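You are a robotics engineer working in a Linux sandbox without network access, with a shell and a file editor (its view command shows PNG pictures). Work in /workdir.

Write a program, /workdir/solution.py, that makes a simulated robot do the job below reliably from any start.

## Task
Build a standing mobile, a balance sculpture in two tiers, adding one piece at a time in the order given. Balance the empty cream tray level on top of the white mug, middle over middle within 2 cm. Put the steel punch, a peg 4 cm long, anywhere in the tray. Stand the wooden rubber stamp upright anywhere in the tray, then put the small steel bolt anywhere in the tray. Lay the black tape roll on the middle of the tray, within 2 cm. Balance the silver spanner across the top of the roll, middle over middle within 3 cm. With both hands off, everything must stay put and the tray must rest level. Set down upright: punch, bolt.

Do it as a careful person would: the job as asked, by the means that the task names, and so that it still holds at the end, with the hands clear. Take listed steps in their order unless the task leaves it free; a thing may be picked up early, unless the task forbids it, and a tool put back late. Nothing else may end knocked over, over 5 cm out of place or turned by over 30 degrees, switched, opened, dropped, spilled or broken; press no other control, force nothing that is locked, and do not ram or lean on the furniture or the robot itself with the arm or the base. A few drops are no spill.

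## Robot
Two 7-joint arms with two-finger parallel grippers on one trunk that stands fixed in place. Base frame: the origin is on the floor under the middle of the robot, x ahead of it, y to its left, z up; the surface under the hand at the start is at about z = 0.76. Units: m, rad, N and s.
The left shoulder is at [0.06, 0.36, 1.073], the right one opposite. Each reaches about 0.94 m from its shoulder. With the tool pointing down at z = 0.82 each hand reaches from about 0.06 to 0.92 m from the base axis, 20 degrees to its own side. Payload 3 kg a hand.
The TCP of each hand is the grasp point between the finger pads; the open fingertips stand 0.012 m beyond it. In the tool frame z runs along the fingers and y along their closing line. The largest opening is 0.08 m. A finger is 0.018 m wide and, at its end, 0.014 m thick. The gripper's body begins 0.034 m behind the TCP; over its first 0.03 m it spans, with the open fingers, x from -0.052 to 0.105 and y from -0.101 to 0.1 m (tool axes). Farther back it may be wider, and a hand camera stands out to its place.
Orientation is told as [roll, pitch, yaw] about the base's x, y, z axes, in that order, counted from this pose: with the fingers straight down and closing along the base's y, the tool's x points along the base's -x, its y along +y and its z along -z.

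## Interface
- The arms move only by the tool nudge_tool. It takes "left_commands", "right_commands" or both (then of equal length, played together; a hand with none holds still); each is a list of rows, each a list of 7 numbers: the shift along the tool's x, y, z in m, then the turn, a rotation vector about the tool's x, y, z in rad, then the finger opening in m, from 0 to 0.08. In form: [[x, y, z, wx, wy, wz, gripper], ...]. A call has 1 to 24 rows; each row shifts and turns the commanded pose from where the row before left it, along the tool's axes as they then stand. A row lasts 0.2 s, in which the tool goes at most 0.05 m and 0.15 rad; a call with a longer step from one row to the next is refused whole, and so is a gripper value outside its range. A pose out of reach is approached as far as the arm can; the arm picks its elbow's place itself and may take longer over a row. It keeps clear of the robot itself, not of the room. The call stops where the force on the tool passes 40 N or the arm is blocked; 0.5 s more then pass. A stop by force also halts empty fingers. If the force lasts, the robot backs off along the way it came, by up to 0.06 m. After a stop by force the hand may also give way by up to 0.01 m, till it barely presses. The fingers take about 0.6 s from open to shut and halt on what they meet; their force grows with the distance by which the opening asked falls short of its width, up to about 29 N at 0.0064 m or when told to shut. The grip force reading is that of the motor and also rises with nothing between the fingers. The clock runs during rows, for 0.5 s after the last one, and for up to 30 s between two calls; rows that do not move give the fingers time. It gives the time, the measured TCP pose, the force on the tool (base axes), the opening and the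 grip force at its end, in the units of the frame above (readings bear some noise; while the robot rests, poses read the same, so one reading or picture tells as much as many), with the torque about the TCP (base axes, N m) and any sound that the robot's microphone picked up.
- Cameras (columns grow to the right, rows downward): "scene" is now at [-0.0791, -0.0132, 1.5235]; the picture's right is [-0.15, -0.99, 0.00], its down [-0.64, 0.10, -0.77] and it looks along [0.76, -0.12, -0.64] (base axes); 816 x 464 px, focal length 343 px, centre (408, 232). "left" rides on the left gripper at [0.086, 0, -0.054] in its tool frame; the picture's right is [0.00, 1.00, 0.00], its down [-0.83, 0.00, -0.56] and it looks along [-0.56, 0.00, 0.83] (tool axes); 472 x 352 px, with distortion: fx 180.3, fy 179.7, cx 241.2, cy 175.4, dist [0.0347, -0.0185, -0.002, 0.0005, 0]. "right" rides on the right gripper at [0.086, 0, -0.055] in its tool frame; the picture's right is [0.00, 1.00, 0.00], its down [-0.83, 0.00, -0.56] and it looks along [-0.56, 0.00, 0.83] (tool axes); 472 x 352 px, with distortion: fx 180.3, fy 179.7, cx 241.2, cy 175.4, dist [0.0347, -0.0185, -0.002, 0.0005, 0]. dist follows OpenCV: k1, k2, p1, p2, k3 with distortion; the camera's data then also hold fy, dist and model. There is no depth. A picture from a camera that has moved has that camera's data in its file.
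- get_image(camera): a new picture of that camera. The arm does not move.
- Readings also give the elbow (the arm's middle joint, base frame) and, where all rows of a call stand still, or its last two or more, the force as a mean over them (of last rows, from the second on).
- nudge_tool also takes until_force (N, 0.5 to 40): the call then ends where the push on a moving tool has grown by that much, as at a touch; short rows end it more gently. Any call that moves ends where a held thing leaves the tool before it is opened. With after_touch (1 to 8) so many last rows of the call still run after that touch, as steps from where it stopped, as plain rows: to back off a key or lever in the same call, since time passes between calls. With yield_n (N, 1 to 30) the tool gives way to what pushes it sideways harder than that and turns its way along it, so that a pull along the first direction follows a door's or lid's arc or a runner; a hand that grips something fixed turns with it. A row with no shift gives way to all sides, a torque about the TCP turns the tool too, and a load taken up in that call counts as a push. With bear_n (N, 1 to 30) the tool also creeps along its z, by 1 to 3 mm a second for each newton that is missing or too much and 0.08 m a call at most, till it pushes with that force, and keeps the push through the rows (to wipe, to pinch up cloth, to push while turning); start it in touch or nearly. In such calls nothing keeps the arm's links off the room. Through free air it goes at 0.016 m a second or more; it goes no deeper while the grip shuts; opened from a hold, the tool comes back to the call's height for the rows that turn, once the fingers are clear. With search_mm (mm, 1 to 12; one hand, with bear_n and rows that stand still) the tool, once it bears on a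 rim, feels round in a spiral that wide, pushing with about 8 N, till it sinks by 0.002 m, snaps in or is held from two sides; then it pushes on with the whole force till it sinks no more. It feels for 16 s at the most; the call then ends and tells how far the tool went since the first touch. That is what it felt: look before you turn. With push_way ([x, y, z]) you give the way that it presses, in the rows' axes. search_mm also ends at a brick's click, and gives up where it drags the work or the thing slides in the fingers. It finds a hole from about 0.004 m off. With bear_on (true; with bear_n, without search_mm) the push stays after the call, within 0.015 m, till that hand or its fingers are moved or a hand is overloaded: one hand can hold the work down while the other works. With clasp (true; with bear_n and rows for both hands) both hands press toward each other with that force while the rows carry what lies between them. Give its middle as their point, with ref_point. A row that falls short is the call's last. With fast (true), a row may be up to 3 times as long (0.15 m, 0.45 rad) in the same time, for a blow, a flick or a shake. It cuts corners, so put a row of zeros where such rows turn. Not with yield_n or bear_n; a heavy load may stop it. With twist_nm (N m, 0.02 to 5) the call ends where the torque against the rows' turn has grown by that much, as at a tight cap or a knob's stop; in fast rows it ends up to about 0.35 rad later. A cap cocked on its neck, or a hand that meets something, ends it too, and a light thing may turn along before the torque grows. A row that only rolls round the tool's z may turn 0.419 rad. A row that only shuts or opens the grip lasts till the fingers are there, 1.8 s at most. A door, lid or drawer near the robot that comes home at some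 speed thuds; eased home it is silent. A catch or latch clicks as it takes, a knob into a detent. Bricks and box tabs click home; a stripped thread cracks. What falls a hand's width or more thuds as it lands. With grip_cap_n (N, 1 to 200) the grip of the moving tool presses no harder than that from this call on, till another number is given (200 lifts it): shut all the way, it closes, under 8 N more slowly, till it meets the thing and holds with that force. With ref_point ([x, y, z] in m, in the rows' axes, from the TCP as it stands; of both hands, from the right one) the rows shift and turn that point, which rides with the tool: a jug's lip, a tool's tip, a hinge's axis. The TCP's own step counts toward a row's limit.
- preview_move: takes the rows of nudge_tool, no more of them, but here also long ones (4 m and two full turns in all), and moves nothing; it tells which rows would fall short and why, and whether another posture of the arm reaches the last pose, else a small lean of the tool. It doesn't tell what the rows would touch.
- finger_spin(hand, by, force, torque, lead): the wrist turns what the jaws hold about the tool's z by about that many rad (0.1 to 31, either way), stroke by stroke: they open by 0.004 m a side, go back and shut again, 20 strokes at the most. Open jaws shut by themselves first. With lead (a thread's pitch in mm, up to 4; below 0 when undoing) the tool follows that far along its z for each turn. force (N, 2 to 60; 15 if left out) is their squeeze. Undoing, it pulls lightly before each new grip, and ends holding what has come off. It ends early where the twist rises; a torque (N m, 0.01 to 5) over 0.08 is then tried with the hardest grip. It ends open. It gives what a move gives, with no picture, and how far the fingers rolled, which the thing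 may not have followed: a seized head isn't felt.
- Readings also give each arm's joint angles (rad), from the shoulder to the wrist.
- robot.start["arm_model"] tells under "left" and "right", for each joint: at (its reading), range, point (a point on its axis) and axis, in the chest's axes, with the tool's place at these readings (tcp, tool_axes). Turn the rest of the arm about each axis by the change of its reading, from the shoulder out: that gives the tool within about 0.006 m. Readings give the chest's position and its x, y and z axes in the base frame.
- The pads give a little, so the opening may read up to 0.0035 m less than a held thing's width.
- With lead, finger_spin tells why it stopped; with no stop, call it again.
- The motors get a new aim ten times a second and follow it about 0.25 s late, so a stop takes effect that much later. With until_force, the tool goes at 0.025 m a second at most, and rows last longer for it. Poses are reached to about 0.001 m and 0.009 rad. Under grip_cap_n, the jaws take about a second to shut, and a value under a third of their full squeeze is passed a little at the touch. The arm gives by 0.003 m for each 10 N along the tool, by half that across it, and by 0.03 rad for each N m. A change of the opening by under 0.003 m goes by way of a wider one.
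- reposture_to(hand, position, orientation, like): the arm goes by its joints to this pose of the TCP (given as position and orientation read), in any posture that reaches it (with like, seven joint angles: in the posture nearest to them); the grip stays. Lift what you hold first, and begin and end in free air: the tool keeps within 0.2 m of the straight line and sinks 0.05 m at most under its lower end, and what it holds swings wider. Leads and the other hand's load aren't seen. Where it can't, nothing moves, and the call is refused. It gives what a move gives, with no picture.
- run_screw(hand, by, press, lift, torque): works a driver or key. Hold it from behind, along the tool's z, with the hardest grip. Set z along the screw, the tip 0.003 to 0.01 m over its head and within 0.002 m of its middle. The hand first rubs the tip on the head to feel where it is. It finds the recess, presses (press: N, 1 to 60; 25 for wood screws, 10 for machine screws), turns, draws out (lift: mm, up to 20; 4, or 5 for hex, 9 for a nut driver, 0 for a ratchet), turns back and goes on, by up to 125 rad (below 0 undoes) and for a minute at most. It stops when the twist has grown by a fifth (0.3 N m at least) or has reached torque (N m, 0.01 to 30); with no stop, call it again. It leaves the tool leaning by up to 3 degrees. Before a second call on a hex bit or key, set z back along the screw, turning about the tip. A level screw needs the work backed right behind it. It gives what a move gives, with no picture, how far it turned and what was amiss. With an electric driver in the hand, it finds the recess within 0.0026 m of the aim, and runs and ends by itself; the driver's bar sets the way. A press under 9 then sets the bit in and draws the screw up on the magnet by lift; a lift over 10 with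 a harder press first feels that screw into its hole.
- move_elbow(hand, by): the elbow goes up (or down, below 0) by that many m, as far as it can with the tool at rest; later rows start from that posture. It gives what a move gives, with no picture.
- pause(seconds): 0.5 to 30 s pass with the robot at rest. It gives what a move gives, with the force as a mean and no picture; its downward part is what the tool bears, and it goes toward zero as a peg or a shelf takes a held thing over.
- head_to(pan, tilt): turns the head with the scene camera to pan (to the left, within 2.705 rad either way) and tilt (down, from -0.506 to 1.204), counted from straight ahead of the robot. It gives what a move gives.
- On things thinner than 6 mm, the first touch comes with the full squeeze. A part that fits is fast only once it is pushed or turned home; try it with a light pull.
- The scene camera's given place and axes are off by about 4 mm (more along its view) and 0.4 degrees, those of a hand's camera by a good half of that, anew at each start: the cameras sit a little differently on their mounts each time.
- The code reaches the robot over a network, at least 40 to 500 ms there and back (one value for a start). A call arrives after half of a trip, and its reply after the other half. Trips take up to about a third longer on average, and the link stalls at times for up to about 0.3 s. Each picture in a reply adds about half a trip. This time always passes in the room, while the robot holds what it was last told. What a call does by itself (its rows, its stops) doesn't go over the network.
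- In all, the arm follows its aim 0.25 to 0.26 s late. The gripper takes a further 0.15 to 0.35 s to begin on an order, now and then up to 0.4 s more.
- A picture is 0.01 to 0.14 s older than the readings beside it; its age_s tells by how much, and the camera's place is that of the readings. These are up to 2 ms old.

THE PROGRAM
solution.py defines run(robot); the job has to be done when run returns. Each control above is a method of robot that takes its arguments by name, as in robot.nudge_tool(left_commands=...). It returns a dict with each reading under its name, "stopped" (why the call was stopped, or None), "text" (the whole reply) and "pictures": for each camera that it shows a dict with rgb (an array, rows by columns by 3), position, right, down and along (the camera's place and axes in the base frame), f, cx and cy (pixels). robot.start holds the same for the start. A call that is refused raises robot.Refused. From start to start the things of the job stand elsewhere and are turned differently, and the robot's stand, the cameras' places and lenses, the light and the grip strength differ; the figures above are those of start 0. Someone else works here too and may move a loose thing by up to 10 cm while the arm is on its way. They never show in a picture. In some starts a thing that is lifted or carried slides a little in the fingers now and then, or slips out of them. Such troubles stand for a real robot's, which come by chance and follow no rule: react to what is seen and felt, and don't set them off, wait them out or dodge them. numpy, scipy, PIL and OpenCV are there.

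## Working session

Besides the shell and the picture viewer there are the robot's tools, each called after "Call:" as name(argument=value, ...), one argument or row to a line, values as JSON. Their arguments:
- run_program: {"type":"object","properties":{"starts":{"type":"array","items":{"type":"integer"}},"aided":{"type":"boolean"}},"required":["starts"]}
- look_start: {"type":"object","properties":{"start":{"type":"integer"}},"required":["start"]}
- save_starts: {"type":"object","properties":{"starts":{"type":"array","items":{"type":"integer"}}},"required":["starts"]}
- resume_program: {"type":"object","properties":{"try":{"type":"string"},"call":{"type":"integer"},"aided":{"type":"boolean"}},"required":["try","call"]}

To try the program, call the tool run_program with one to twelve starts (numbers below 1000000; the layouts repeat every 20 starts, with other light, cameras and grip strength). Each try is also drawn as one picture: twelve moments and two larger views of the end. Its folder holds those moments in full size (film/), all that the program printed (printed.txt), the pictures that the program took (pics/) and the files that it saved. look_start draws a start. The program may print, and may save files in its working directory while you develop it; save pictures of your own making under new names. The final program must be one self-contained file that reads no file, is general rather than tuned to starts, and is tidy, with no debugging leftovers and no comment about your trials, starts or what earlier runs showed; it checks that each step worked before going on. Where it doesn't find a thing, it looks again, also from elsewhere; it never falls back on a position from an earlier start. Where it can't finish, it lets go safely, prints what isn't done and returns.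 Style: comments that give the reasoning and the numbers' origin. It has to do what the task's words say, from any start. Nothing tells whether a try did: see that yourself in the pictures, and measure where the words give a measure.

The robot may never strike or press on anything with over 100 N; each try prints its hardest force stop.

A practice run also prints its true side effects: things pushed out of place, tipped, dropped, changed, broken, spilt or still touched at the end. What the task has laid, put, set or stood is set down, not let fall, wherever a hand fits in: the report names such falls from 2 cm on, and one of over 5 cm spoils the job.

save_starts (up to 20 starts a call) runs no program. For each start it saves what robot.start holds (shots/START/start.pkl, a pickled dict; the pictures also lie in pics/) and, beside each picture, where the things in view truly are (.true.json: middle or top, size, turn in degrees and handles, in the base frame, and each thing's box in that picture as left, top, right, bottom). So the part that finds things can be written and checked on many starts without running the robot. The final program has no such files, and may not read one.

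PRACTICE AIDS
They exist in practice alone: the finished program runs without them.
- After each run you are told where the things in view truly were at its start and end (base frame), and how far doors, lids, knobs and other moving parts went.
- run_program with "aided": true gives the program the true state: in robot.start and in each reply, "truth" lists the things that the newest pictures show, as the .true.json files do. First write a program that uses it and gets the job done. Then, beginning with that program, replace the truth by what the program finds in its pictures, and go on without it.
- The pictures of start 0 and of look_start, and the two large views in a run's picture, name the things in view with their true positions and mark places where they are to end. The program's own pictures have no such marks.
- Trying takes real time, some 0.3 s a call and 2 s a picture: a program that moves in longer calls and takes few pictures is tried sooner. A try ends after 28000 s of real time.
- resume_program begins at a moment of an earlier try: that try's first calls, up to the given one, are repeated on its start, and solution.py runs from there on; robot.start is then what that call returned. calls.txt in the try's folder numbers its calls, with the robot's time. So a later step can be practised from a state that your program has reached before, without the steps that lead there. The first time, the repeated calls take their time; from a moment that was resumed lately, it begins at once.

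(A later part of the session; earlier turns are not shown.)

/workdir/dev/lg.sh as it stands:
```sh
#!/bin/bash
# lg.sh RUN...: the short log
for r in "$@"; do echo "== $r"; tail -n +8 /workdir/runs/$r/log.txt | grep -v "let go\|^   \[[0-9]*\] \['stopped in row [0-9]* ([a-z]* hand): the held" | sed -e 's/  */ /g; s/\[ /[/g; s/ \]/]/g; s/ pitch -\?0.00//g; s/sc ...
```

```bash
cd /workdir && W=120 dev/lg.sh 013_start11 013_start9 | grep -v "^ \[" | awk '!/find/ || !/err \[-?[012] -?[012] -?[012]\] tt 0/'; W=110 dev/lg.sh 013_start4 013_start6 | grep "INJECT\|^!\|Stuck\|=="
```

```text
== 013_start11
[31] take tray right -0.002 pick [0.56 -0.393 0.779] yaw 0 -> [0.657 -0.088 0.874] yaw 114
INJECT tray at [0.557 -0.393 0.862]
! the tray slipped out of the hand.
[52] take tray right -0.002 pick [0.56 -0.395 0.779] yaw 1 -> [0.657 -0.088 0.874] yaw 114
[80] set_down tray pics 28-28 at [0.594 -0.151 0.855] tilt 0 | err [4 -8 31] tt 37
[80] take tray right 0.034 pick [0.681 -0.118 0.874] yaw 111 -> [0.657 -0.088 0.874] yaw 114
! the tray isn't where it was.
Stuck: the tray can't be found.
LEFT ['tray', 'punch', 'stamp', 'bolt', 'roll', 'spanner'] cpu 229
== 013_start9
[28] take stamp left 0.010 pick [0.56 0.169 0.815] yaw -117 -> [0.63 0.29 0.815] yaw -30
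[53] set_down stamp pics 20-20 at [0.629 0.291 0.76] tilt 0 | err [1 -1 0] tt 0
[53] take bolt left 0.028 pick [0.592 0.083 0.781] yaw -105 -> [0.54 0.17 0.781] yaw -45
INJECT bolt at [0.54 0.17 0.793]
! the bolt slipped out of the hand.
[88] take tray right -0.002 pick [0.586 -0.558 0.779] yaw 0 -> [0.629 -0.006 0.874] yaw 122
! the tray isn't where it was.
[103] take tray right 0.024 pick [0.619 -0.287 0.779] yaw 1 -> [0.471 -0.104 0.874] yaw 122
INJECT tray at [0.476 -0.175 0.908]
! the tray slipped out of the hand.
[122] find tray pics 40-40 at [0.579 -0.235 0.76] tilt 0 | err [3 7 0] tt 0
[125] take tray right 0.034 pick [0.496 -0.193 0.779] yaw 63 -> [0.471 -0.104 0.874] yaw 122
[150] set_down tray pics 48-48 at [0.549 -0.054 0.855] tilt 0 | err [-1 1 0] tt 0
[150] take punch left 0.023 pick [0.661 0.141 0.788] yaw -105 -> [0.507 0.014 0.887] yaw -60
[178] set_down punch pics 55-55 at [0.509 0.014 0.859] tilt 0 | err [1 -1 0] tt 0
[178] take stamp left 0.034 pick [0.629 0.291 0.815] yaw -105 -> [0.594 -0.124 0.914] yaw -58
[203] set_down stamp pics 62-62 at [0.594 -0.125 0.859] tilt 0 | err [1 -2 0] tt 0
[203] take bolt left 0.022 pick [0.545 0.17 0.781] yaw -60 -> [0.567 0.026 0.88] yaw 15
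[230] set_down bolt pics 69-69 at [0.569 0.026 0.859] tilt 0 | err [1 0 0] tt 0
[230] take roll left 0.021 pick [0.812 0.14 0.794] yaw -90 -> [0.516 -0.088 0.893] yaw -45
INJECT roll at [0.52 -0.082 0.979]
! the roll slipped out of the hand.
[261] take roll left 0.028 pick [0.529 -0.044 0.893] yaw -75 -> [0.716 0.136 0.794] yaw -45
[285] set_down roll pics 86-86 at [0.752 0.169 0.76] tilt 0 | err [1 0 0] tt 0
[285] take bolt right 0.015 pick [0.575 0.032 0.88] yaw 30 -> [0.472 -0.033 0.88] yaw 30
[312] set_down bolt pics 93-93 at [0.473 -0.031 0.859] tilt 0 | err [1 1 0] tt 0
[312] take roll left 0.025 pick [0.764 0.215 0.794] yaw 165 -> [0.574 -0.013 0.893] yaw 150
[338] set_down roll pics 99-99 at [0.549 -0.053 0.859] tilt 0 | err [-1 0 0] tt 0
[338] take spanner left 0.015 pick [0.479 0.314 0.773] yaw -90 -> [0.549 -0.053 0.917] yaw -148
! the spanner slipped out of the hand.
[366] find spanner pics 107-108 at [0.537 0.187 0.76] tilt 0 | err [1 -1 0] tt 1
[374] find bolt pics 111-112 at [0.474 -0.04 0.859] tilt 96 | err [2 -8 -7] tt 0
[374] take roll right 0.020 pick [0.502 -0.054 0.893] yaw 90 -> [0.636 -0.299 0.794] yaw 30
! something near the roll isn't where it was.
[387] find bolt pics 115-116 at [0.471 -0.025 0.859] tilt 96 | err [-1 7 -7] tt 0
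[387] take roll right 0.018 pick [0.573 -0.011 0.893] yaw 150 -> [0.672 -0.386 0.794] yaw 15
[413] set_down roll pics 122-122 at [0.66 -0.342 0.76] tilt 0 | err [0 0 0] tt 0
[413] take bolt left 0.013 pick [0.47 -0.017 0.872] yaw -79 -> [0.72 0.118 0.773] yaw -90
! the bolt isn't where it was.
[420] take bolt right 0.018 pick [0.473 -0.033 0.88] yaw 30 -> [0.471 -0.032 0.88] yaw 30
[440] set_down bolt pics 130-130 at [0.472 -0.032 0.859] tilt 0 | err [1 1 0] tt 0
[440] take bolt left 0.017 pick [0.472 -0.032 0.88] yaw 30 -> [0.69 0.14 0.781] yaw -0
[468] set_down bolt pics 136-136 at [0.69 0.141 0.76] tilt 0 | err [0 0 0] tt 0
[468] take stamp right 0.029 pick [0.599 -0.117 0.914] yaw 122 -> [0.78 -0.19 0.815] yaw 45
INJECT stamp at [0.592 -0.116 0.953]
! the stamp slipped out of the hand.
[490] take stamp left 0.035 pick [0.591 -0.116 0.914] yaw -56 -> [0.592 -0.124 0.914] yaw -58
[515] set_down stamp pics 149-149 at [0.593 -0.125 0.859] tilt 0 | err [1 -2 0] tt 0
[515] take bolt left 0.023 pick [0.69 0.141 0.781] yaw -0 -> [0.471 -0.032 0.88] yaw 30
[544] set_down bolt pics 156-156 at [0.463 -0.037 0.859] tilt 180 | err [-7 -6 0] tt 0
[544] topple bolt
! the bolt isn't where it was.
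[551] find bolt pics 158-159 at [0.463 -0.035 0.859] tilt 96 | err [-7 -4 -7] tt 0
[551] take bolt left 0.012 pick [0.472 -0.03 0.872] yaw 30 -> [0.683 0.133 0.773] yaw -135
[578] set_down bolt pics 165-165 at [0.684 0.134 0.76] tilt 0 | err [0 0 0] tt 0
[578] take stamp right 0.029 pick [0.598 -0.124 0.914] yaw 47 -> [0.78 -0.19 0.815] yaw 45
[600] set_down stamp pics 171-171 at [0.78 -0.189 0.76] tilt 0 | err [1 2 0] tt 0
[600] take stamp right 0.034 pick [0.78 -0.189 0.815] yaw 121 -> [0.593 -0.125 0.914] yaw 121
[625] set_down stamp pics 178-178 at [0.593 -0.124 0.859] tilt 0 | err [-1 1 0] tt 0
[625] take bolt left 0.023 pick [0.684 0.134 0.781] yaw -135 -> [0.566 0.026 0.88] yaw -135
[656] set_down bolt pics 185-185 at [0.566 0.025 0.859] tilt 0 | err [0 0 0] tt 0
[656] take roll right 0.027 pick [0.612 -0.342 0.794] yaw 90 -> [0.503 -0.055 0.893] yaw 90
[683] set_down roll pics 192-192 at [0.549 -0.052 0.859] tilt 0 | err [0 1 0] tt 0
[683] take spanner right 0.016 pick [0.536 0.187 0.773] yaw 64 -> [0.549 -0.052 0.917] yaw 32
[707] set_down spanner pics 199-199 at [0.551 -0.051 0.904] tilt 0 | err [1 -1 -1] tt 1
LEFT [] cpu 207
== 013_start4
INJECT tipped punch at [0.48 0.44 0.821]
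! the punch slipped out of the hand.
INJECT tray at [0.591 0.025 0.899]
! the tray slipped out of the hand.
INJECT bolt at [0.486 0.203 0.893]
! the bolt slipped out of the hand.
! the bolt isn't where it was.
! the bolt isn't where it was.
! the bolt isn't where it was.
! the spanner isn't where it was.
== 013_start6
INJECT tray at [0.685 -0.055 0.893]
! the tray slipped out of the hand.
INJECT stamp at [0.623 -0.142 0.927]
! the stamp slipped out of the hand.
INJECT tipped bolt at [0.689 0.35 0.824]
! the bolt slipped out of the hand.
! the bolt isn't where it was.
! the spanner slipped out of the hand.
INJECT spanner at [0.579 -0.069 0.937]
! the spanner slipped out of the hand.
Stuck: the spanner can't be moved from where it is.
```

```bash
cd /workdir; ls; wc -l src/*.py; cat build.sh; cat src/a_geometry.py
```

```text
__pycache__
build.sh
dev
pics
runs
shots
solution.py
src
start0
view
   253 src/a_geometry.py
   212 src/b_arm.py
   292 src/c_plan.py
   180 src/d2_find.py
   280 src/d_view.py
   571 src/e_job.py
   245 src/e_job0.py
    83 src/x_aided.py
    28 src/y_inject.py
  2144 total
#!/bin/bash
# build.sh [extra parts...]: concatenates the sources into solution.py
cd /workdir; cat src/a_geometry.py src/d_view.py src/d2_find.py src/b_arm.py src/c_plan.py src/e_job.py "$@" > solution.py; python -m py_compile solution.py; python -m pyflakes solution.py 2>/dev/null | head
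import itertools
from collections import namedtuple

import cv2
import numpy as np
from scipy import ndimage, optimize, spatial
from scipy.spatial.transform import Rotation

# --------------------------------------------------------------------------------------
# Frames. Every pose is a 4 x 4 matrix in the base frame; lengths in m, angles in rad.
# --------------------------------------------------------------------------------------

BENCH_Z = 0.76                               # height of the work surface, from the brief
UP = np.array([0.0, 0.0, 1.0])
FINGERS_DOWN = np.diag([-1.0, 1.0, -1.0, 1.0])   # the tool's axes at roll = pitch = yaw = 0
TURNS = np.arange(24) * np.pi / 12               # the directions that are tried


def frame(position=(0, 0, 0), yaw=0.0, pitch=0.0, roll=0.0):
    pose = np.eye(4)
    cy, sy, cp, sp = np.cos(yaw), np.sin(yaw), np.cos(pitch), np.sin(pitch)
    cr, sr = np.cos(roll), np.sin(roll)
    pose[:3, :3] = [[cy * cp, cy * sp * sr - sy * cr, cy * sp * cr + sy * sr],
                    [sy * cp, sy * sp * sr + cy * cr, sy * sp * cr - cy * sr],
                    [-sp, cp * sr, cp * cr]]
    pose[:3, 3] = position
    return pose


def tool_frame(position, yaw, pitch=0.0):
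    """A tool pose. A pitch above 0 lifts the camera's side of the hand."""
    return frame(position, yaw, pitch) @ FINGERS_DOWN


def inverse(pose):
    back = np.eye(4)
    back[:3, :3] = pose[:3, :3].T
    back[:3, 3] = -pose[:3, :3].T @ pose[:3, 3]
    return back


def transform(pose, points):
    return np.asarray(points, float) @ pose[:3, :3].T + pose[:3, 3]


def shifted(pose, by):
    moved = pose.copy()
    moved[:3, 3] += by
    return moved


def at_height(pose, z):
    return shifted(pose, (z - pose[2, 3]) * UP)


def yaw_of(pose):
    """Taken from the y axis, which stays level when a tool pitches or a peg lies down."""
    return np.arctan2(-pose[..., 0, 1], pose[..., 1, 1])


def pitch_of(tool):
    return np.arctan2(tool[2, 0], -tool[2, 2])


def tilt_of(pose):
    return np.arccos(np.clip(pose[2, 2], -1, 1))


def wrap(angle):
    return (angle + np.pi) % (2 * np.pi) - np.pi


def unit(vectors):
    return vectors / np.maximum(np.linalg.norm(vectors, axis=-1, keepdims=True), 1e-9)


def heading(angle):
    return np.array([np.cos(angle), np.sin(angle), 0.0])


def apart(a, b):
    """Horizontal distance between two poses."""
    return np.linalg.norm(a[:2, 3] - b[:2, 3])


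def turn_between(a, b):
    """Rotation vector from pose a to pose b, in a's axes."""
    return Rotation.from_matrix(a[:3, :3].T @ b[:3, :3]).as_rotvec()


def between(a, b, share):
    """The pose that share of the way from a to b."""
    pose = shifted(a, share * (b[:3, 3] - a[:3, 3]))
    pose[:3, :3] = a[:3, :3] @ Rotation.from_rotvec(share * turn_between(a, b)).as_matrix()
    return pose


def lattice(low, high, spacing):
    """Points that fill a box."""
    return np.array(list(itertools.product(*[np.linspace(a, b, int(np.ceil((b - a) / spacing)) + 1)
                                             for a, b in zip(low, high)])))


# --------------------------------------------------------------------------------------
# The things. Each has its origin in the middle of its underside and its x along its
# length. Overall sizes are the things' own; the others were measured in close-ups.
# --------------------------------------------------------------------------------------

def polygon(corners, z):
    """A level loop through the corners, with points at most 5 mm apart."""
    corners = np.asarray(corners, float)
    sides = [np.linspace(a, b, int(np.ceil(np.linalg.norm(b - a) / 0.005)), endpoint=False)
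             for a, b in zip(corners, np.roll(corners, -1, 0))]
    return np.pad(np.vstack(sides), ((0, 0), (0, 1)), constant_values=z)


def circle(radius, z, x=0.0, sides=None):
    sides = sides or max(16, int(radius / 0.0007))
    return polygon([radius * heading(2 * np.pi * k / sides)[:2] + (x, 0) for k in range(sides)], z)


def box(half_x, half_y, z, corner=0.0003, x=0.0):
    hubs = np.array([(1, 1), (-1, 1), (-1, -1), (1, -1)]) * (half_x - corner, half_y - corner) + (x, 0)
    arc = np.linspace(0, 1, 5 if corner > 0.003 else 2)
    return polygon([hub + corner * heading((k + s) * np.pi / 2)[:2] for k, hub in enumerate(hubs) for s in arc], z)


def plate(thickness, *corners):
    """A flat part of the spanner, given in mm; its middle plane is 4.2 mm up."""
    return [polygon(np.divide(corners, 1000), 0.0042 + side * thickness / 2000) for side in (-1, 1)]


# parts: convex bodies, each spanned by some loops; marks: further edges, each a loop on
# the top of the part with that number.
Shape = namedtuple("Shape", "parts marks")
MUG_TOP, TRAY_FLOOR, TRAY_TOP, ROLL_TOP = 0.095, 0.004, 0.025, 0.048
SHAPES = {
    "mug": Shape([[circle(0.037, 0), circle(0.040, MUG_TOP)],
                  [box(0.012, 0.006, 0.023, x=0.05), box(0.019, 0.006, 0.041, x=0.058),     # handle
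                   box(0.019, 0.006, 0.063, x=0.058), box(0.012, 0.006, 0.078, x=0.05)]],
                 [(0, circle(0.040, MUG_TOP)), (0, circle(0.0355, MUG_TOP))]),
    "tray": Shape([[box(0.108, 0.093, 0, 0.012), box(0.110, 0.095, TRAY_TOP, 0.012)]],
                  [(0, box(0.106, 0.091, TRAY_TOP, 0.008))]),
    "punch": Shape([[box(0.011, 0.008, 0), box(0.011, 0.008, 0.009)],                        # foot
                    [circle(0.0048, 0.009), circle(0.0048, 0.0395)]],                        # shank
                   [(0, box(0.011, 0.008, 0.009)), (1, circle(0.0048, 0.0395))]),
    "stamp": Shape([[box(0.026, 0.013, 0), box(0.026, 0.013, 0.018)],                        # block
                    [circle(0.007, 0.018), circle(0.007, 0.0415)],                           # neck
                    [circle(0.007, 0.0415), circle(0.0132, 0.057), circle(0.0075, 0.070)]],  # knob
                   []),
    "bolt": Shape([[circle(0.0076, 0, sides=6), circle(0.0076, 0.0052, sides=6)],            # head
                   [circle(0.004, 0.0052), circle(0.004, 0.026)]],                           # shank
                  [(1, circle(0.004, 0.026))]),
    "roll": Shape([[circle(0.0575, 0), circle(0.0575, ROLL_TOP)]],
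                  [(0, circle(radius, ROLL_TOP)) for radius in (0.0575, 0.0412, 0.038)]),    # with its core
    "spanner": Shape([[circle(0.0105, 0, -0.0765), circle(0.0105, 0.0084, -0.0765)],         # ring
                      plate(3, (-68, 6.5), (-68, -6.5), (41, -6.7), (41, 6.7)),              # shaft
                      plate(3, (39, 6.6), (39, -6.6), (64, -10), (68, -4), (66, 8.3)),       # its flare
                      plate(5, (59, 5.5), (82, 11), (78, 14.5), (72, 15.3), (64, 12.5)),     # jaws
                      plate(5, (60, -9), (70, -14), (78, -12.5), (83, -9), (86, -3.3))],
                     [(0, circle(0.007, 0.0084, -0.0765))]),
}
SHAFT_UNDER = 0.0027                                     # the spanner's shaft, over its ring's face
PIECES = ("punch", "stamp", "bolt", "roll", "spanner")   # what goes on the tray, in order
STEPS = ("tray",) + PIECES
RIMS = {name: np.vstack(sum(shape.parts, []) + [loop for _, loop in shape.marks]) for name, shape in SHAPES.items()}


def resting(name, pitch=0.0, roll=0.0):
    """A thing tipped by these angles, with its middle over the origin and lying on z = 0."""
    pose = frame(pitch=pitch, roll=roll)
    points = transform(pose, RIMS[name])
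    offset = -(points.min(0) + points.max(0)) / 2
    return shifted(pose, [offset[0], offset[1], -points[:, 2].min()])


# How a thing may rest: as it should, or as after a fall. A fallen peg lies on its foot's
# edge and its tip, or stands on its tip; the spanner may stand on edge or lie on its other face.
RESTS = {name: [np.eye(4)] for name in SHAPES}
RESTS["punch"] += [resting("punch", roll=1.675), resting("punch", pitch=1.771), resting("punch", roll=np.pi)]
RESTS["stamp"] += [resting("stamp", roll=np.pi / 2), resting("stamp", pitch=1.89)]
RESTS["bolt"] += [resting("bolt", roll=1.68), resting("bolt", roll=np.pi)]
RESTS["spanner"] += [resting("spanner", roll=roll) for roll in (np.pi, np.pi / 2, -np.pi / 2)]
PEGS = ("punch", "bolt")


def rest_of(name, pose):
    return max(RESTS[name], key=lambda rest: rest[2, :3] @ pose[2, :3])


def fallen(pose):
    """Whether a thing lies on its side, or leans."""
    return abs(pose[2, 2]) < 0.94


def upright(name, pose):
    """Either face of the spanner will do."""
    return not fallen(pose) and (pose[2, 2] > 0 or name == "spanner")


def extent(name, pose):
    """The heights of a thing's lowest and highest points."""
    heights = transform(pose, RIMS[name])[:, 2]
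    return heights.min(), heights.max()


def middle(name, pose):
    """The point under a thing's middle, on what carries it."""
    place = transform(pose, RIMS[name][:, 2].max() / 2 * UP)
    return np.array([place[0], place[1], extent(name, pose)[0]])


def raised(name, pose):
    """Whether a thing is up on the mug or on what that carries."""
    return extent(name, pose)[0] > BENCH_Z + MUG_TOP / 2


def without(things, *names):
    return {name: pose for name, pose in things.items() if name not in names}


def level_under(name, place, things):
    """The height at which a thing comes to rest that is let go over this place."""
    def over(other, radius):
        return other in things and np.linalg.norm(place[:2] - things[other][:2, 3]) < radius
    if name == "tray":
        return BENCH_Z + MUG_TOP * over("mug", 0.13)
    if name == "spanner" and over("roll", 0.055):
        return things["roll"][2, 3] + ROLL_TOP - SHAFT_UNDER
    if name != "mug" and "tray" in things and in_tray(things["tray"], place + UP):
        return things["tray"][2, 3] + TRAY_FLOOR
    return BENCH_Z


def in_tray(tray, points):
    """Which points are inside the tray's walls, or above there."""
    local = transform(inverse(tray), points)
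    return (np.abs(local[..., 0]) < 0.106) & (np.abs(local[..., 1]) < 0.091) & (local[..., 2] > 0.001)


def obstacle_points(things):
    """The things' edges, each continued down to the bench: a hand comes from above, so
    it can't use the space under an overhang."""
    points = np.vstack([transform(pose, RIMS[name]) for name, pose in things.items()]
                       + [np.zeros((0, 3))])
    cells, index = np.unique(np.round(points[:, :2] / 0.003), axis=0, return_inverse=True)
    tops = np.zeros(len(cells))
    np.maximum.at(tops, index.ravel(), points[:, 2])
    columns = np.c_[cells * 0.003, tops]
    layers = np.vstack([columns - drop * UP for drop in np.arange(0, 0.18, 0.025)])
    return layers[layers[:, 2] > BENCH_Z]
```

```bash
cd /workdir; cat src/d_view.py
```

```text
# --------------------------------------------------------------------------------------
# Pictures, and fitting the things' shapes to the edges in them.
# --------------------------------------------------------------------------------------

# A finger as the hand camera sees it, in mm: across the finger, out from the pad's face,
# along the tool. First as three convex pieces, each between two sections (half width,
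# inner face, outer face, place); then as the straight edges that always stand out.
FINGER_PIECES = [((9.5, 0.3, 14.7, 10), (9.5, 0.3, 14.7, -7)), ((9.5, 7, 16, -6), (10.5, 17, 27, -22)),
                 ((10.5, 11, 27, -22), (10.5, 11, 27, -36))]
FINGER_LINES = [((9, 0, 9.2), (9, 14, 9.2)), ((9, 14, 9.2), (9, 14, -6)), ((9, 9, 9.2), (9, 9, -6)),
                ((9, 15.3, -6.2), (9, 26.2, -22)), ((9, 8, -6), (-9, 8, -6)), ((-9, 8, -6), (-9, 0, -6))]

Fit = namedtuple("Fit", "score seen pose")


def camera_pose(picture):
    pose = frame(picture["position"])
    pose[:3, :3] = np.transpose([picture[key] for key in ("right", "down", "along")])
    return pose


class View:
    """One picture with its camera's pose; arm is the arm that carries the camera, if any."""

    def __init__(self, picture, camera, arm=None):
        self.rgb = np.asarray(picture["rgb"], np.float32)
        self.eye, self.axes = camera[:3, 3], camera[:3, :3].T
        self.focal = np.array([picture["f"], picture.get("fy", picture["f"])])
        self.centre = np.array([picture["cx"], picture["cy"]]) - 0.5    # counted to a pixel's middle
        self.lens = np.array(picture.get("dist", np.zeros(5)), float)
        self.size = np.array(self.rgb.shape[1::-1])
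        self.open = np.pad(np.ones(self.size[::-1] - 6, np.float32), 3)   # 1 where it shows the room
        self.on_hand = arm is not None
        if arm:
            self.blank_hand(arm)
        self.fields = {0: self.edge_field()}
        self.colours = colours(self)

    def blank_hand(self, arm):
        body = self.project(transform(arm.tool, [(0.009, 0.06, -0.032)]))
        self.open[int(body[0, 1]):] = 0
        for side, piece in itertools.product((-1, 1), FINGER_PIECES):
            corners = [(x * half, side * (500 * arm.gap + y), z)
                       for half, inner, outer, z in piece for x in (-1, 1) for y in (inner, outer)]
            pixels = self.project(transform(arm.tool, np.divide(corners, 1000)))
            cv2.fillConvexPoly(self.open, cv2.convexHull(pixels.round().astype(np.int32)), 0)

    def project(self, points):
        """Pixels of points; those behind the camera or far out of view come out as -1000."""
        local = (points - self.eye) @ self.axes.T
        depth = np.maximum(local[..., 2], 1e-3)
        x, y = local[..., 0] / depth, local[..., 1] / depth
        k1, k2, p1, p2, k3 = self.lens
        r2 = np.minimum(x * x + y * y, 4.0)
        radial = 1 + r2 * (k1 + r2 * (k2 + r2 * k3))
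        pixels = np.stack([x * radial + 2 * p1 * x * y + p2 * (r2 + 2 * x * x),
                           y * radial + p1 * (r2 + 2 * y * y) + 2 * p2 * x * y], -1) * self.focal + self.centre
        pixels[r2 >= 3.6] = -1000
        return pixels

    @staticmethod
    def sample(image, pixels):
        flat = np.asarray(pixels, np.float32).reshape(-1, 2)
        padded = np.pad(flat, ((0, -len(flat) % 1024), (0, 0))).reshape(-1, 1024, 2)
        values = cv2.remap(image, padded, None, cv2.INTER_LINEAR)
        return values.reshape(-1, *image.shape[2:])[:len(flat)].reshape(pixels.shape[:-1] + image.shape[2:])

    def edge_field(self):
        """The direction of each edge as a vector of twice its angle, so that it doesn't matter
        which side is lighter. Its length is about 1 on any clear edge, whatever its contrast."""
        levels = cv2.GaussianBlur(np.log(self.rgb + 25), (0, 0), 0.6)
        gx, gy = (cv2.Sobel(levels, cv2.CV_32F, *order) / 8 for order in ((1, 0), (0, 1)))
        xx, xy, yy = (gx * gx).sum(2), (gx * gy).sum(2), (gy * gy).sum(2)
        strength = np.sqrt(xx + yy) + 1e-6
        peak = cv2.dilate(strength, np.ones((3, 3)))
        floor = max(0.03, 3 * np.median(strength))      # what grain alone gives
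        scale = self.open / strength / np.hypot(peak, floor)
        return np.dstack([(xx - yy) * scale, 2 * xy * scale]).astype(np.float32)

    def field(self, level):
        """The edges, spread over about 2 ** level / 2 pixels."""
        if level not in self.fields:
            self.fields[level] = cv2.GaussianBlur(self.fields[0], (0, 0), 2 ** level / 2)
        return self.fields[level]


def shadow(eye, points):
    """Where points appear on a level plane 1 m under an eye: a picture without lens or
    border, for telling what hides what."""
    return (points[:, :2] - eye[:2]) / np.maximum(eye[2] - points[:, 2:], 0.003)


def contour(eye, part, pose):
    """The loop round a convex part as the eye sees it."""
    points = transform(pose, np.vstack(part))
    return points[cv2.convexHull(shadow(eye, points).astype(np.float32), returnPoints=False)[:, 0]]


def covers(eye, loop, points, margin):
    """Which points appear inside a convex loop, by more than margin (m)."""
    corners, spots = shadow(eye, loop), shadow(eye, points)
    inward = unit(np.roll(corners, -1, 0) - corners) @ np.array([[0, 1], [-1, 0]])
    depth = (spots @ inward.T - np.sum(corners * inward, 1)).min(1)
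    return depth * (eye[2] - points[:, 2]) > margin


def along(loop, spacing):
    """Evenly spaced points on a loop, and its direction at each."""
    sides = np.roll(loop, -1, 0) - loop
    ends = np.cumsum(np.linalg.norm(sides, axis=1))
    count = max(14, int(ends[-1] / spacing))
    marks = (np.arange(count) + 0.5) * ends[-1] / count
    k = np.searchsorted(ends, marks)
    directions = unit(sides[k])
    return loop[k] + sides[k] - directions * (ends[k] - marks)[:, None], directions


def screen(eye, name, pose, things):
    """A test for which points of a thing are hidden by the others: by those on a higher
    level, by nearer ones on the same level, and by the walls of the tray that it is in."""
    def rank(name, pose):
        return extent(name, pose)[0], np.linalg.norm(pose[:2, 3] - eye[:2])
    z, distance = rank(name, pose)
    loops, window = [], None
    for other, other_pose in things.items():
        other_z, other_distance = rank(other, other_pose)
        if other != name and (other_z > z + 0.003 or (other_z > z - 0.003 and other_distance < distance)):
            loops += [contour(eye, part, other_pose) for part in SHAPES[other].parts]
    if name != "tray" and "tray" in things and in_tray(things["tray"], middle(name, pose)):
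        window = contour(eye, [SHAPES["tray"].marks[0][1]], things["tray"])

    def hidden(points):
        result = np.zeros(len(points), bool)
        for loop in loops:
            result |= covers(eye, loop, points, -0.002)
        if window is not None:
            result |= (points[:, 2] < window[0, 2]) & ~covers(eye, window, points, -0.003)
        return result
    return hidden


def edges(view, name, pose, hidden=None):
    """The edges that a thing shows to the camera: points, directions, and whether each is in sight."""
    shape = SHAPES[name]
    loops = [contour(view.eye, part, pose) for part in shape.parts]
    distances = np.array([np.linalg.norm(loop.mean(0) - view.eye) for loop in loops])
    marks = [(k, transform(pose, loop)) for k, loop in shape.marks]
    marks = [(k, loop) for k, loop in marks if (view.eye - loop[0]) @ pose[:3, 2] > 0]
    spacing = np.ptp(RIMS[name], axis=0).max() / 28
    samples = [along(loop, spacing) for loop in loops + [loop for _, loop in marks]]
    owner = np.repeat(list(range(len(loops))) + [k for k, _ in marks], [len(points) for points, _ in samples])
    points, directions = (np.vstack(column) for column in zip(*samples))
    shown = np.ones(len(points), bool)
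    for k, loop in enumerate(loops):
        # The mug's and the spanner's parts run into each other with no edge between them.
        behind = owner != k if name == "spanner" else owner > k if name == "mug" else distances[owner] > distances[k]
        if behind.any():
            shown &= ~(behind & covers(view.eye, loop, points, 0.0003))
    points, directions = points[shown], directions[shown]
    in_sight = view.sample(view.open, view.project(points)) > 0.99
    return points, directions, in_sight & ~hidden(points) if hidden else in_sight


def moved(pose, motion, hub):
    """A pose after a motion: a shift and a rotation vector about the hub."""
    change = frame(hub + motion[:3])
    change[:3, :3] = Rotation.from_rotvec(motion[3:]).as_matrix()
    return change @ frame(-hub) @ pose


def fit_edges(view, edges_at, pose, freedoms, hub=None, rounds=6):
    """The pose within the freedoms (rows of greatest motions about the hub) whose edges best
    match the picture. Each round tries a grid of motions on edges blurred to suit the grid,
    and leaves the next round a little more than one grid step to search."""
    freedoms = np.array(freedoms, float)
    used, left = np.zeros(len(freedoms)), np.ones(len(freedoms))
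    steps = 5 if len(freedoms) < 4 else 3
    for _ in range(rounds):
        points, directions, in_sight = edges_at(pose)
        if in_sight.sum() < 10:
            return Fit(0.0, 0.0, pose)
        points, directions, pivot = points[in_sight], directions[in_sight], pose[:3, 3] if hub is None else hub
        pixels = view.project(points)
        dx, dy = unit(view.project(points + 0.001 * directions) - pixels).T
        normals = np.c_[dy * dy - dx * dx, -2 * dx * dy].astype(np.float32)
        speeds = freedoms[:, None, :3] + np.cross(freedoms[:, None, 3:], points - pivot)
        slopes = 100 * (view.project(points + 0.01 * speeds) - pixels)
        spans = left * np.percentile(np.linalg.norm(slopes, axis=2), 75, axis=1)
        mesh = max(spans.max() / steps, 0.25)      # of the grid, in pixels
        counts = np.ceil(spans / mesh - 1e-6).clip(1, steps).astype(int)
        grid = left * np.array(list(itertools.product(*[np.linspace(-1, 1, 2 * n + 1) for n in counts])))
        grid = grid[np.abs(used + grid).max(1) < 1.4]
        field = view.field(int(np.clip(np.log2(mesh) + 0.8, 0, 5)))
        values = view.sample(field, pixels + np.tensordot(grid, slopes, 1))
        scores = values.reshape(len(grid), -1) @ normals.ravel() / len(points)
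        # The second term keeps a thing where it was along a freedom that the picture doesn't tell.
        best = np.argmax(scores - 0.003 * np.sum((used + grid) ** 2, 1))
        pose, used = moved(pose, grid[best] @ freedoms, pivot), used + grid[best]
        if mesh == 0.25:
            break
        left, steps = left * np.minimum(1.3 / counts, 1), 3
    return Fit(scores[best], in_sight.mean(), pose)


def sliding(shift, turn):
    """The freedoms of a thing on a level surface."""
    return [(shift, 0, 0, 0, 0, 0), (0, shift, 0, 0, 0, 0)] + [(0, 0, 0, 0, 0, turn)] * (turn > 0)


def camera_on_hand(picture, arm):
    """A hand camera's pose in the tool frame. Its given place is off by up to 6 mm, so it is
    measured against the fingers in the picture."""
    lines = np.array([[(x, side * (500 * arm.gap + y), z) for x, y, z in line]
                      for side in (-1, 1) for line in FINGER_LINES]) / 1000
    points = np.linspace(lines[:, 0], lines[:, 1], 12)[1:-1]
    directions = np.broadcast_to(unit(lines[:, 1] - lines[:, 0]), points.shape).reshape(-1, 3)
    view = View(picture, camera_pose(picture))
    fit = fit_edges(view, lambda pose: (transform(pose, points.reshape(-1, 3)), directions @ pose[:3, :3].T,
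                                        np.ones(len(directions), bool)),
                    arm.tool, np.c_[view.axes * [[0.006], [0.006], [0.012]], np.zeros((3, 3))])
    return inverse(fit.pose if fit.score > 0.4 else arm.tool) @ camera_pose(picture)


class Bench:
    """What is known of the bench top, on a 5 mm grid."""

    CELL, CORNER, SHAPE = 0.005, np.array([-0.3, -1.3]), (280, 520)
    GRID = np.dstack([np.indices(SHAPE).transpose(1, 2, 0) * CELL + CORNER, np.full(SHAPE, BENCH_Z)])

    def __init__(self):
        self.bare = np.zeros(self.SHAPE, bool)      # seen green, or covered by a thing of the job
        self.top = np.zeros(self.SHAPE, bool)       # within the bench's edges

    def add(self, view):
        red, green, blue = cv2.GaussianBlur(view.rgb, (0, 0), 1.0).transpose(2, 0, 1)
        is_green = ((green > 1.25 * red + 4) & (green > blue)).astype(np.float32)
        self.bare |= view.sample(is_green * view.open, view.project(self.GRID)) > 0.9
        patches, count = ndimage.label(self.bare)
        if count:
            self.top = self.outline(self.GRID[patches == np.argmax(np.bincount(patches[self.bare]))])

    def outline(self, points, margin=0.0):
        """The cells within the convex hull of the points, widened by the margin."""
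        corners = cv2.convexHull(np.round((points[:, 1::-1] - self.CORNER[::-1]) / self.CELL * 8).astype(np.int32))
        mask = cv2.fillConvexPoly(np.zeros(self.SHAPE, np.uint8), corners, 1, shift=3)
        return cv2.polylines(mask, [corners], True, 1, max(round(2 * margin / self.CELL), 1), shift=3) > 0

    def at(self, values, points):
        """The values of a map under the points."""
        cells = np.round((np.asarray(points)[..., :2] - self.CORNER) / self.CELL).astype(int)
        cells = np.clip(cells, 0, np.array(self.SHAPE) - 1)
        return values[cells[..., 0], cells[..., 1]]

    def clutter(self):
        """Where something else stands on the bench; specks of glare are left out."""
        return ndimage.binary_opening(self.top & ~self.bare, np.ones((3, 3)))

    def covered_by(self, things):
        cells = np.zeros(self.SHAPE, bool)
        for name, pose in things.items():
            cells |= self.outline(transform(pose, RIMS[name]))
        return cells

    def room(self, blocked):
        """A map of the distance to the nearest blocked cell."""
        return cv2.distanceTransform((~blocked).astype(np.uint8), cv2.DIST_L2, 5) * self.CELL

    def relief(self, things, margin):
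        """A map of the heights to be cleared, each widened by the margin. The clutter within
        reach is up to 45 mm high. The raised tray gets a wider berth: what slips out of
        a hand climbing beside it should land where a hand fits in."""
        heights = np.where(self.room(self.clutter()) < 0.01, 0.045, 0.0)
        for name, pose in things.items():
            for part in SHAPES[name].parts:
                points = transform(pose, np.vstack(part))
                cells = self.outline(points, margin * (2.5 if name == "tray" and raised(name, pose) else 1))
                heights[cells] = np.maximum(heights[cells], points[:, 2].max() - BENCH_Z)
        return heights
```

```bash
cd /workdir; cat src/d2_find.py
```

```text
# --------------------------------------------------------------------------------------
# Finding a thing: its colour gives places to try, its edges decide.
# --------------------------------------------------------------------------------------

# colour: the map in which it makes a blob; size: that blob's radius; period: the turn after
# which it looks the same (0 if round); least: the edge score from which a fit counts, set
# between what the thing itself and what other things score; share: the least part of its
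# outline that has its colour (polished steel mirrors the bench, the roll is mostly black).
Look = namedtuple("Look", "colour size period least share")
LOOKS = {"tray": Look("pale", 0.070, np.pi, 0.55, 0.75), "mug": Look("pale", 0.035, 2 * np.pi, 0.50, 0.7),
         "roll": Look("wood", 0.035, 0, 0.45, 0.0), "stamp": Look("wood", 0.018, np.pi, 0.40, 0.4),
         "spanner": Look("pale", 0.040, 2 * np.pi, 0.38, 0.3), "punch": Look("pale", 0.010, np.pi, 0.40, 0.05),
         "bolt": Look("pale", 0.007, np.pi / 3, 0.27, 0.05)}
STEEL = ("spanner", "punch", "bolt")


def ramp(values, low, high):
    return np.clip((values - low) / (high - low), 0, 1)


def colours(view):
    """How much each pixel looks like the green bench, like wood or card, or pale. Ratios
    make this independent of the light."""
    red, green, blue = cv2.GaussianBlur(view.rgb, (0, 0), 0.7).transpose(2, 0, 1)
    bench = ramp((green - red) / (green + red + 20), 0.06, 0.14) * ramp(green / (blue + 1), 0.85, 1.0)
    wood = ramp((red - blue) / (red + blue + 20), 0.10, 0.18) * (red > green)
    level = np.median(green[bench > 0.9]) if np.any(bench > 0.9) else 100
    pale = (1 - bench) * (1 - wood) * ramp(green / level, 0.4, 0.8)
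    return {name: (values * view.open).astype(np.float32) for name, values in dict(bench=bench, wood=wood, pale=pale).items()}


def silhouette(view, things, grow=0):
    """1 where the things appear, widened by so many pixels."""
    mask = np.zeros(view.open.shape, np.uint8)
    for name, pose in things.items():
        for part in SHAPES[name].parts:
            pixels = view.project(along(contour(view.eye, part, pose), 0.002)[0])
            pixels = pixels[pixels[:, 0] > -1000]
            if len(pixels) > 2:
                cv2.fillConvexPoly(mask, cv2.convexHull((4 * pixels).round().astype(np.int32)), 1, shift=2)
    return cv2.dilate(mask, cv2.getStructuringElement(cv2.MORPH_ELLIPSE, (2 * grow + 1,) * 2))


def colouring(view, name, pose, things):
    """The share of each colour inside a thing's outline, and of bench in a band round it."""
    per_mm = 0.001 * view.focal[0] / max((pose[:3, 3] - view.eye) @ view.axes[2], 0.02)
    body = silhouette(view, {name: pose})
    distance = cv2.distanceTransform(1 - body, cv2.DIST_L2, 3)
    free = (view.open > 0) & (silhouette(view, without(things, name), 2) == 0)
    inside, band = free & (body > 0), free & (distance > 1.2 + per_mm) & (distance < 2.5 + 8 * per_mm)
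    shares = {colour: values[inside].sum() / max(inside.sum(), 1) for colour, values in view.colours.items()}
    return shares, view.colours["bench"][band].sum() / max(band.sum(), 1)


def fit_thing(view, name, pose, things, shift, turn=0.12, rounds=6):
    """The best fit of a thing that may have slid and turned so far on its level."""
    hidden = screen(view.eye, name, pose, things)
    return fit_edges(view, lambda pose: edges(view, name, pose, hidden), pose,
                     sliding(shift, turn if LOOKS[name].period else 0), middle(name, pose), rounds)


def merit(fit):
    """A fit's score, less where little of the thing is in sight: few edges fit anywhere."""
    return fit.score * min(fit.seen / 0.6, 1)


def fit_at(view, name, spot, things, shift, rests):
    """The best fit of a thing near a spot, however it is turned, in any of these postures.
    A mishap has to show clearly. Most of all a spanner on edge: its outline is little more
    than a line, and fits along any straight edge."""
    fits = []
    for rest in rests:
        period = 2 * np.pi if fallen(rest) else LOOKS[name].period
        count = max(int(np.ceil(period / 0.45)), 1)
        rough = [fit_thing(view, name, frame(spot, yaw) @ rest, things, shift, period / count / 2, 2)
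                 for yaw in np.linspace(0, period, count, endpoint=False)]
        fine = [fit_thing(view, name, fit.pose, things, shift / 4) for fit in sorted(rough, key=merit)[-3:]]
        doubt = 0.0 if upright(name, rest) else 0.12 if name == "spanner" else 0.02
        fits += [fit._replace(score=fit.score - doubt) for fit in fine]
    return max(fits, key=merit)


def fit_leaning(view, pose, rough=False):
    """The best fit of a tray that leans on the mug: first as it may lie on the rim, then freely."""
    normal = pose[:3, 2]
    level = unit(np.cross(UP, normal))
    slope, still = np.cross(level, normal), np.zeros(3)
    passes = [[(0.025 * slope, still), (0.03 * level, still), (still, 0.14 * UP), (still, 0.11 * level)],
              [(0.008 * normal, still), (0.006 * slope, still), (still, 0.1 * normal), (still, 0.1 * slope)],
              [(0.004 * slope, still), (0.004 * level, still), (still, 0.04 * UP), (still, 0.04 * level)]]
    for freedoms in passes[:1] if rough else passes:
        fit = fit_edges(view, lambda pose: edges(view, "tray", pose), pose, np.reshape(freedoms, (-1, 6)), rounds=2 if rough else 6)
        pose = fit.pose
    return fit


def leaning_tray(view, mug):
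    """The best fit of a tray that has tipped over the mug's rim, and slid down to the bench or
    been caught by the handle."""
    poses = [frame(mug[:3, 3] + 0.04 * heading(yaw) + MUG_TOP * UP, yaw, tilt) @ frame((slid, 0, 0), turn)
             for yaw in TURNS for tilt in (0.5, 0.7, 0.9, 1.1) for slid in (0.0, 0.04, 0.08) for turn in (0, np.pi / 2)]
    rough = [fit_leaning(view, pose, True) for pose in poses if extent("tray", pose)[0] > BENCH_Z - 0.015]
    return max((fit_leaning(view, fit.pose) for fit in sorted(rough, key=merit)[-6:]), key=merit)


def seeds(view, name, things, region, count=5):
    """Places on the bench at which the picture has a blob of the thing's colour and size."""
    look, unknown = LOOKS[name], 1 - silhouette(view, without(things, name), 2)
    pixels = view.project(Bench.GRID + RIMS[name][:, 2].max() / 2 * UP)
    plan = view.sample(view.colours[look.colour] * unknown, pixels)
    if name in STEEL:       # small and slim: where the bench is mostly covered, it is something else
        clutter = view.sample((view.open - view.colours["bench"] - view.colours["wood"]) * unknown, pixels)
        plan *= ramp(cv2.GaussianBlur(clutter, (0, 0), 0.02 / Bench.CELL), 0.55, 0.3)
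    sigma = 0.7 * look.size / Bench.CELL
    blob = cv2.GaussianBlur(plan, (0, 0), sigma) - cv2.GaussianBlur(plan, (0, 0), 2.5 * sigma)
    peaks = (blob == ndimage.maximum_filter(blob, 2 * int(sigma) + 3)) & region & (blob > 0.01)
    return list(Bench.GRID[peaks][np.argsort(-blob[peaks])[:count]])


def seeds_in_tray(view, name, things, count=3):
    """Places on the tray's floor at which the picture has something darker than the floor."""
    tray = things["tray"]
    cells = np.dstack([*np.meshgrid(np.linspace(-0.1, 0.1, 101), np.linspace(-0.085, 0.085, 86)), np.full((86, 101), TRAY_FLOOR)])
    floor = transform(tray, cells)
    pixels = view.project(floor + 0.004 * UP)
    pieces = {other: things[other] for other in PIECES if other in things and other != name}
    free = view.sample(view.open * (1 - silhouette(view, pieces, 2)), pixels) > 0.9
    if not free.any():
        return []
    blue = view.sample(view.rgb, pixels)[..., 2]
    dark = free * ramp(blue / np.median(blue[free]), 0.8, 0.5)
    blob = cv2.GaussianBlur(dark, (0, 0), 350 * LOOKS[name].size)
    peaks = (blob == ndimage.maximum_filter(blob, 11)) & (blob > 0.02)
    return list(floor[peaks][np.argsort(-blob[peaks])[:count]])


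def plausible(view, name, fit, things):
    """Whether a fit is good enough, and has the right colours, to be the thing."""
    look = LOOKS[name]
    if merit(fit) < look.least * (1 if view.on_hand else 0.8):      # the head's picture is coarser
        return False
    if any(np.linalg.norm(middle(name, fit.pose) - middle(other, pose)) < 0.015 and not {name, other} & {"tray", "roll"}
           for other, pose in without(things, name).items()):
        return False
    if name in PEGS and extent(name, fit.pose)[0] > BENCH_Z + 0.002:    # the tray's own edges fit a peg astride its wall
        return in_tray(things["tray"], transform(fit.pose, RIMS[name]) + UP).mean() > 0.75
    if extent(name, fit.pose)[0] > BENCH_Z + 0.002:     # the colours are for things on the bench
        return True
    inside, bench_around = colouring(view, name, fit.pose, things)
    return inside[look.colour] >= look.share and (name not in STEEL or bench_around > 0.6)


def search(view, name, things, region, rests):
    """The plausible fits of a thing in a picture."""
    spots = seeds(view, name, things, region)
    if name in PIECES and "tray" in things and not fallen(things["tray"]):
        spots += seeds_in_tray(view, name, things)
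    base = {"tray": "mug", "spanner": "roll"}.get(name)
    if base in things:
        spots.append(at_height(things[base], level_under(name, things[base][:3, 3], things))[:3, 3])
    shift = {"tray": 0.04, "roll": 0.055}.get(name, max(LOOKS[name].size, 0.014))   # how far off a seed may be
    fits = [fit_at(view, name, spot, things, shift, rests) for spot in spots]
    if name == "tray" and "mug" in things and not any(plausible(view, name, fit, things) for fit in fits):
        fits = [leaning_tray(view, things["mug"])]
    return [fit for fit in fits if plausible(view, name, fit, things)]


def fit_held(view, name, pose, tool):
    """Where a thing hangs in the fingers, given where it should. It may have slid down or
    swung; that is believed only if it fits clearly better, as the hand shades the thing."""
    across = tool[:3, 1]

    def fit(sunk, sink, swing):
        freedoms = [(0, 0, sink, 0, 0, 0), (0, 0, 0, *swing * across), (0, 0, 0, *0.6 * swing * np.cross(across, UP)),
                    (0, 0, 0, 0, 0, 0.1)]
        return fit_edges(view, lambda pose: edges(view, name, pose), shifted(pose, -sunk * UP), freedoms, tool[:3, 3])
    slid = max((fit(sunk, 0.005, 0.15) for sunk in (0.004, 0.013, 0.022)), key=lambda fit: fit.score)
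    return slid.pose if slid.score > fit(0, 0.002, 0.04).score + 0.14 else pose
```

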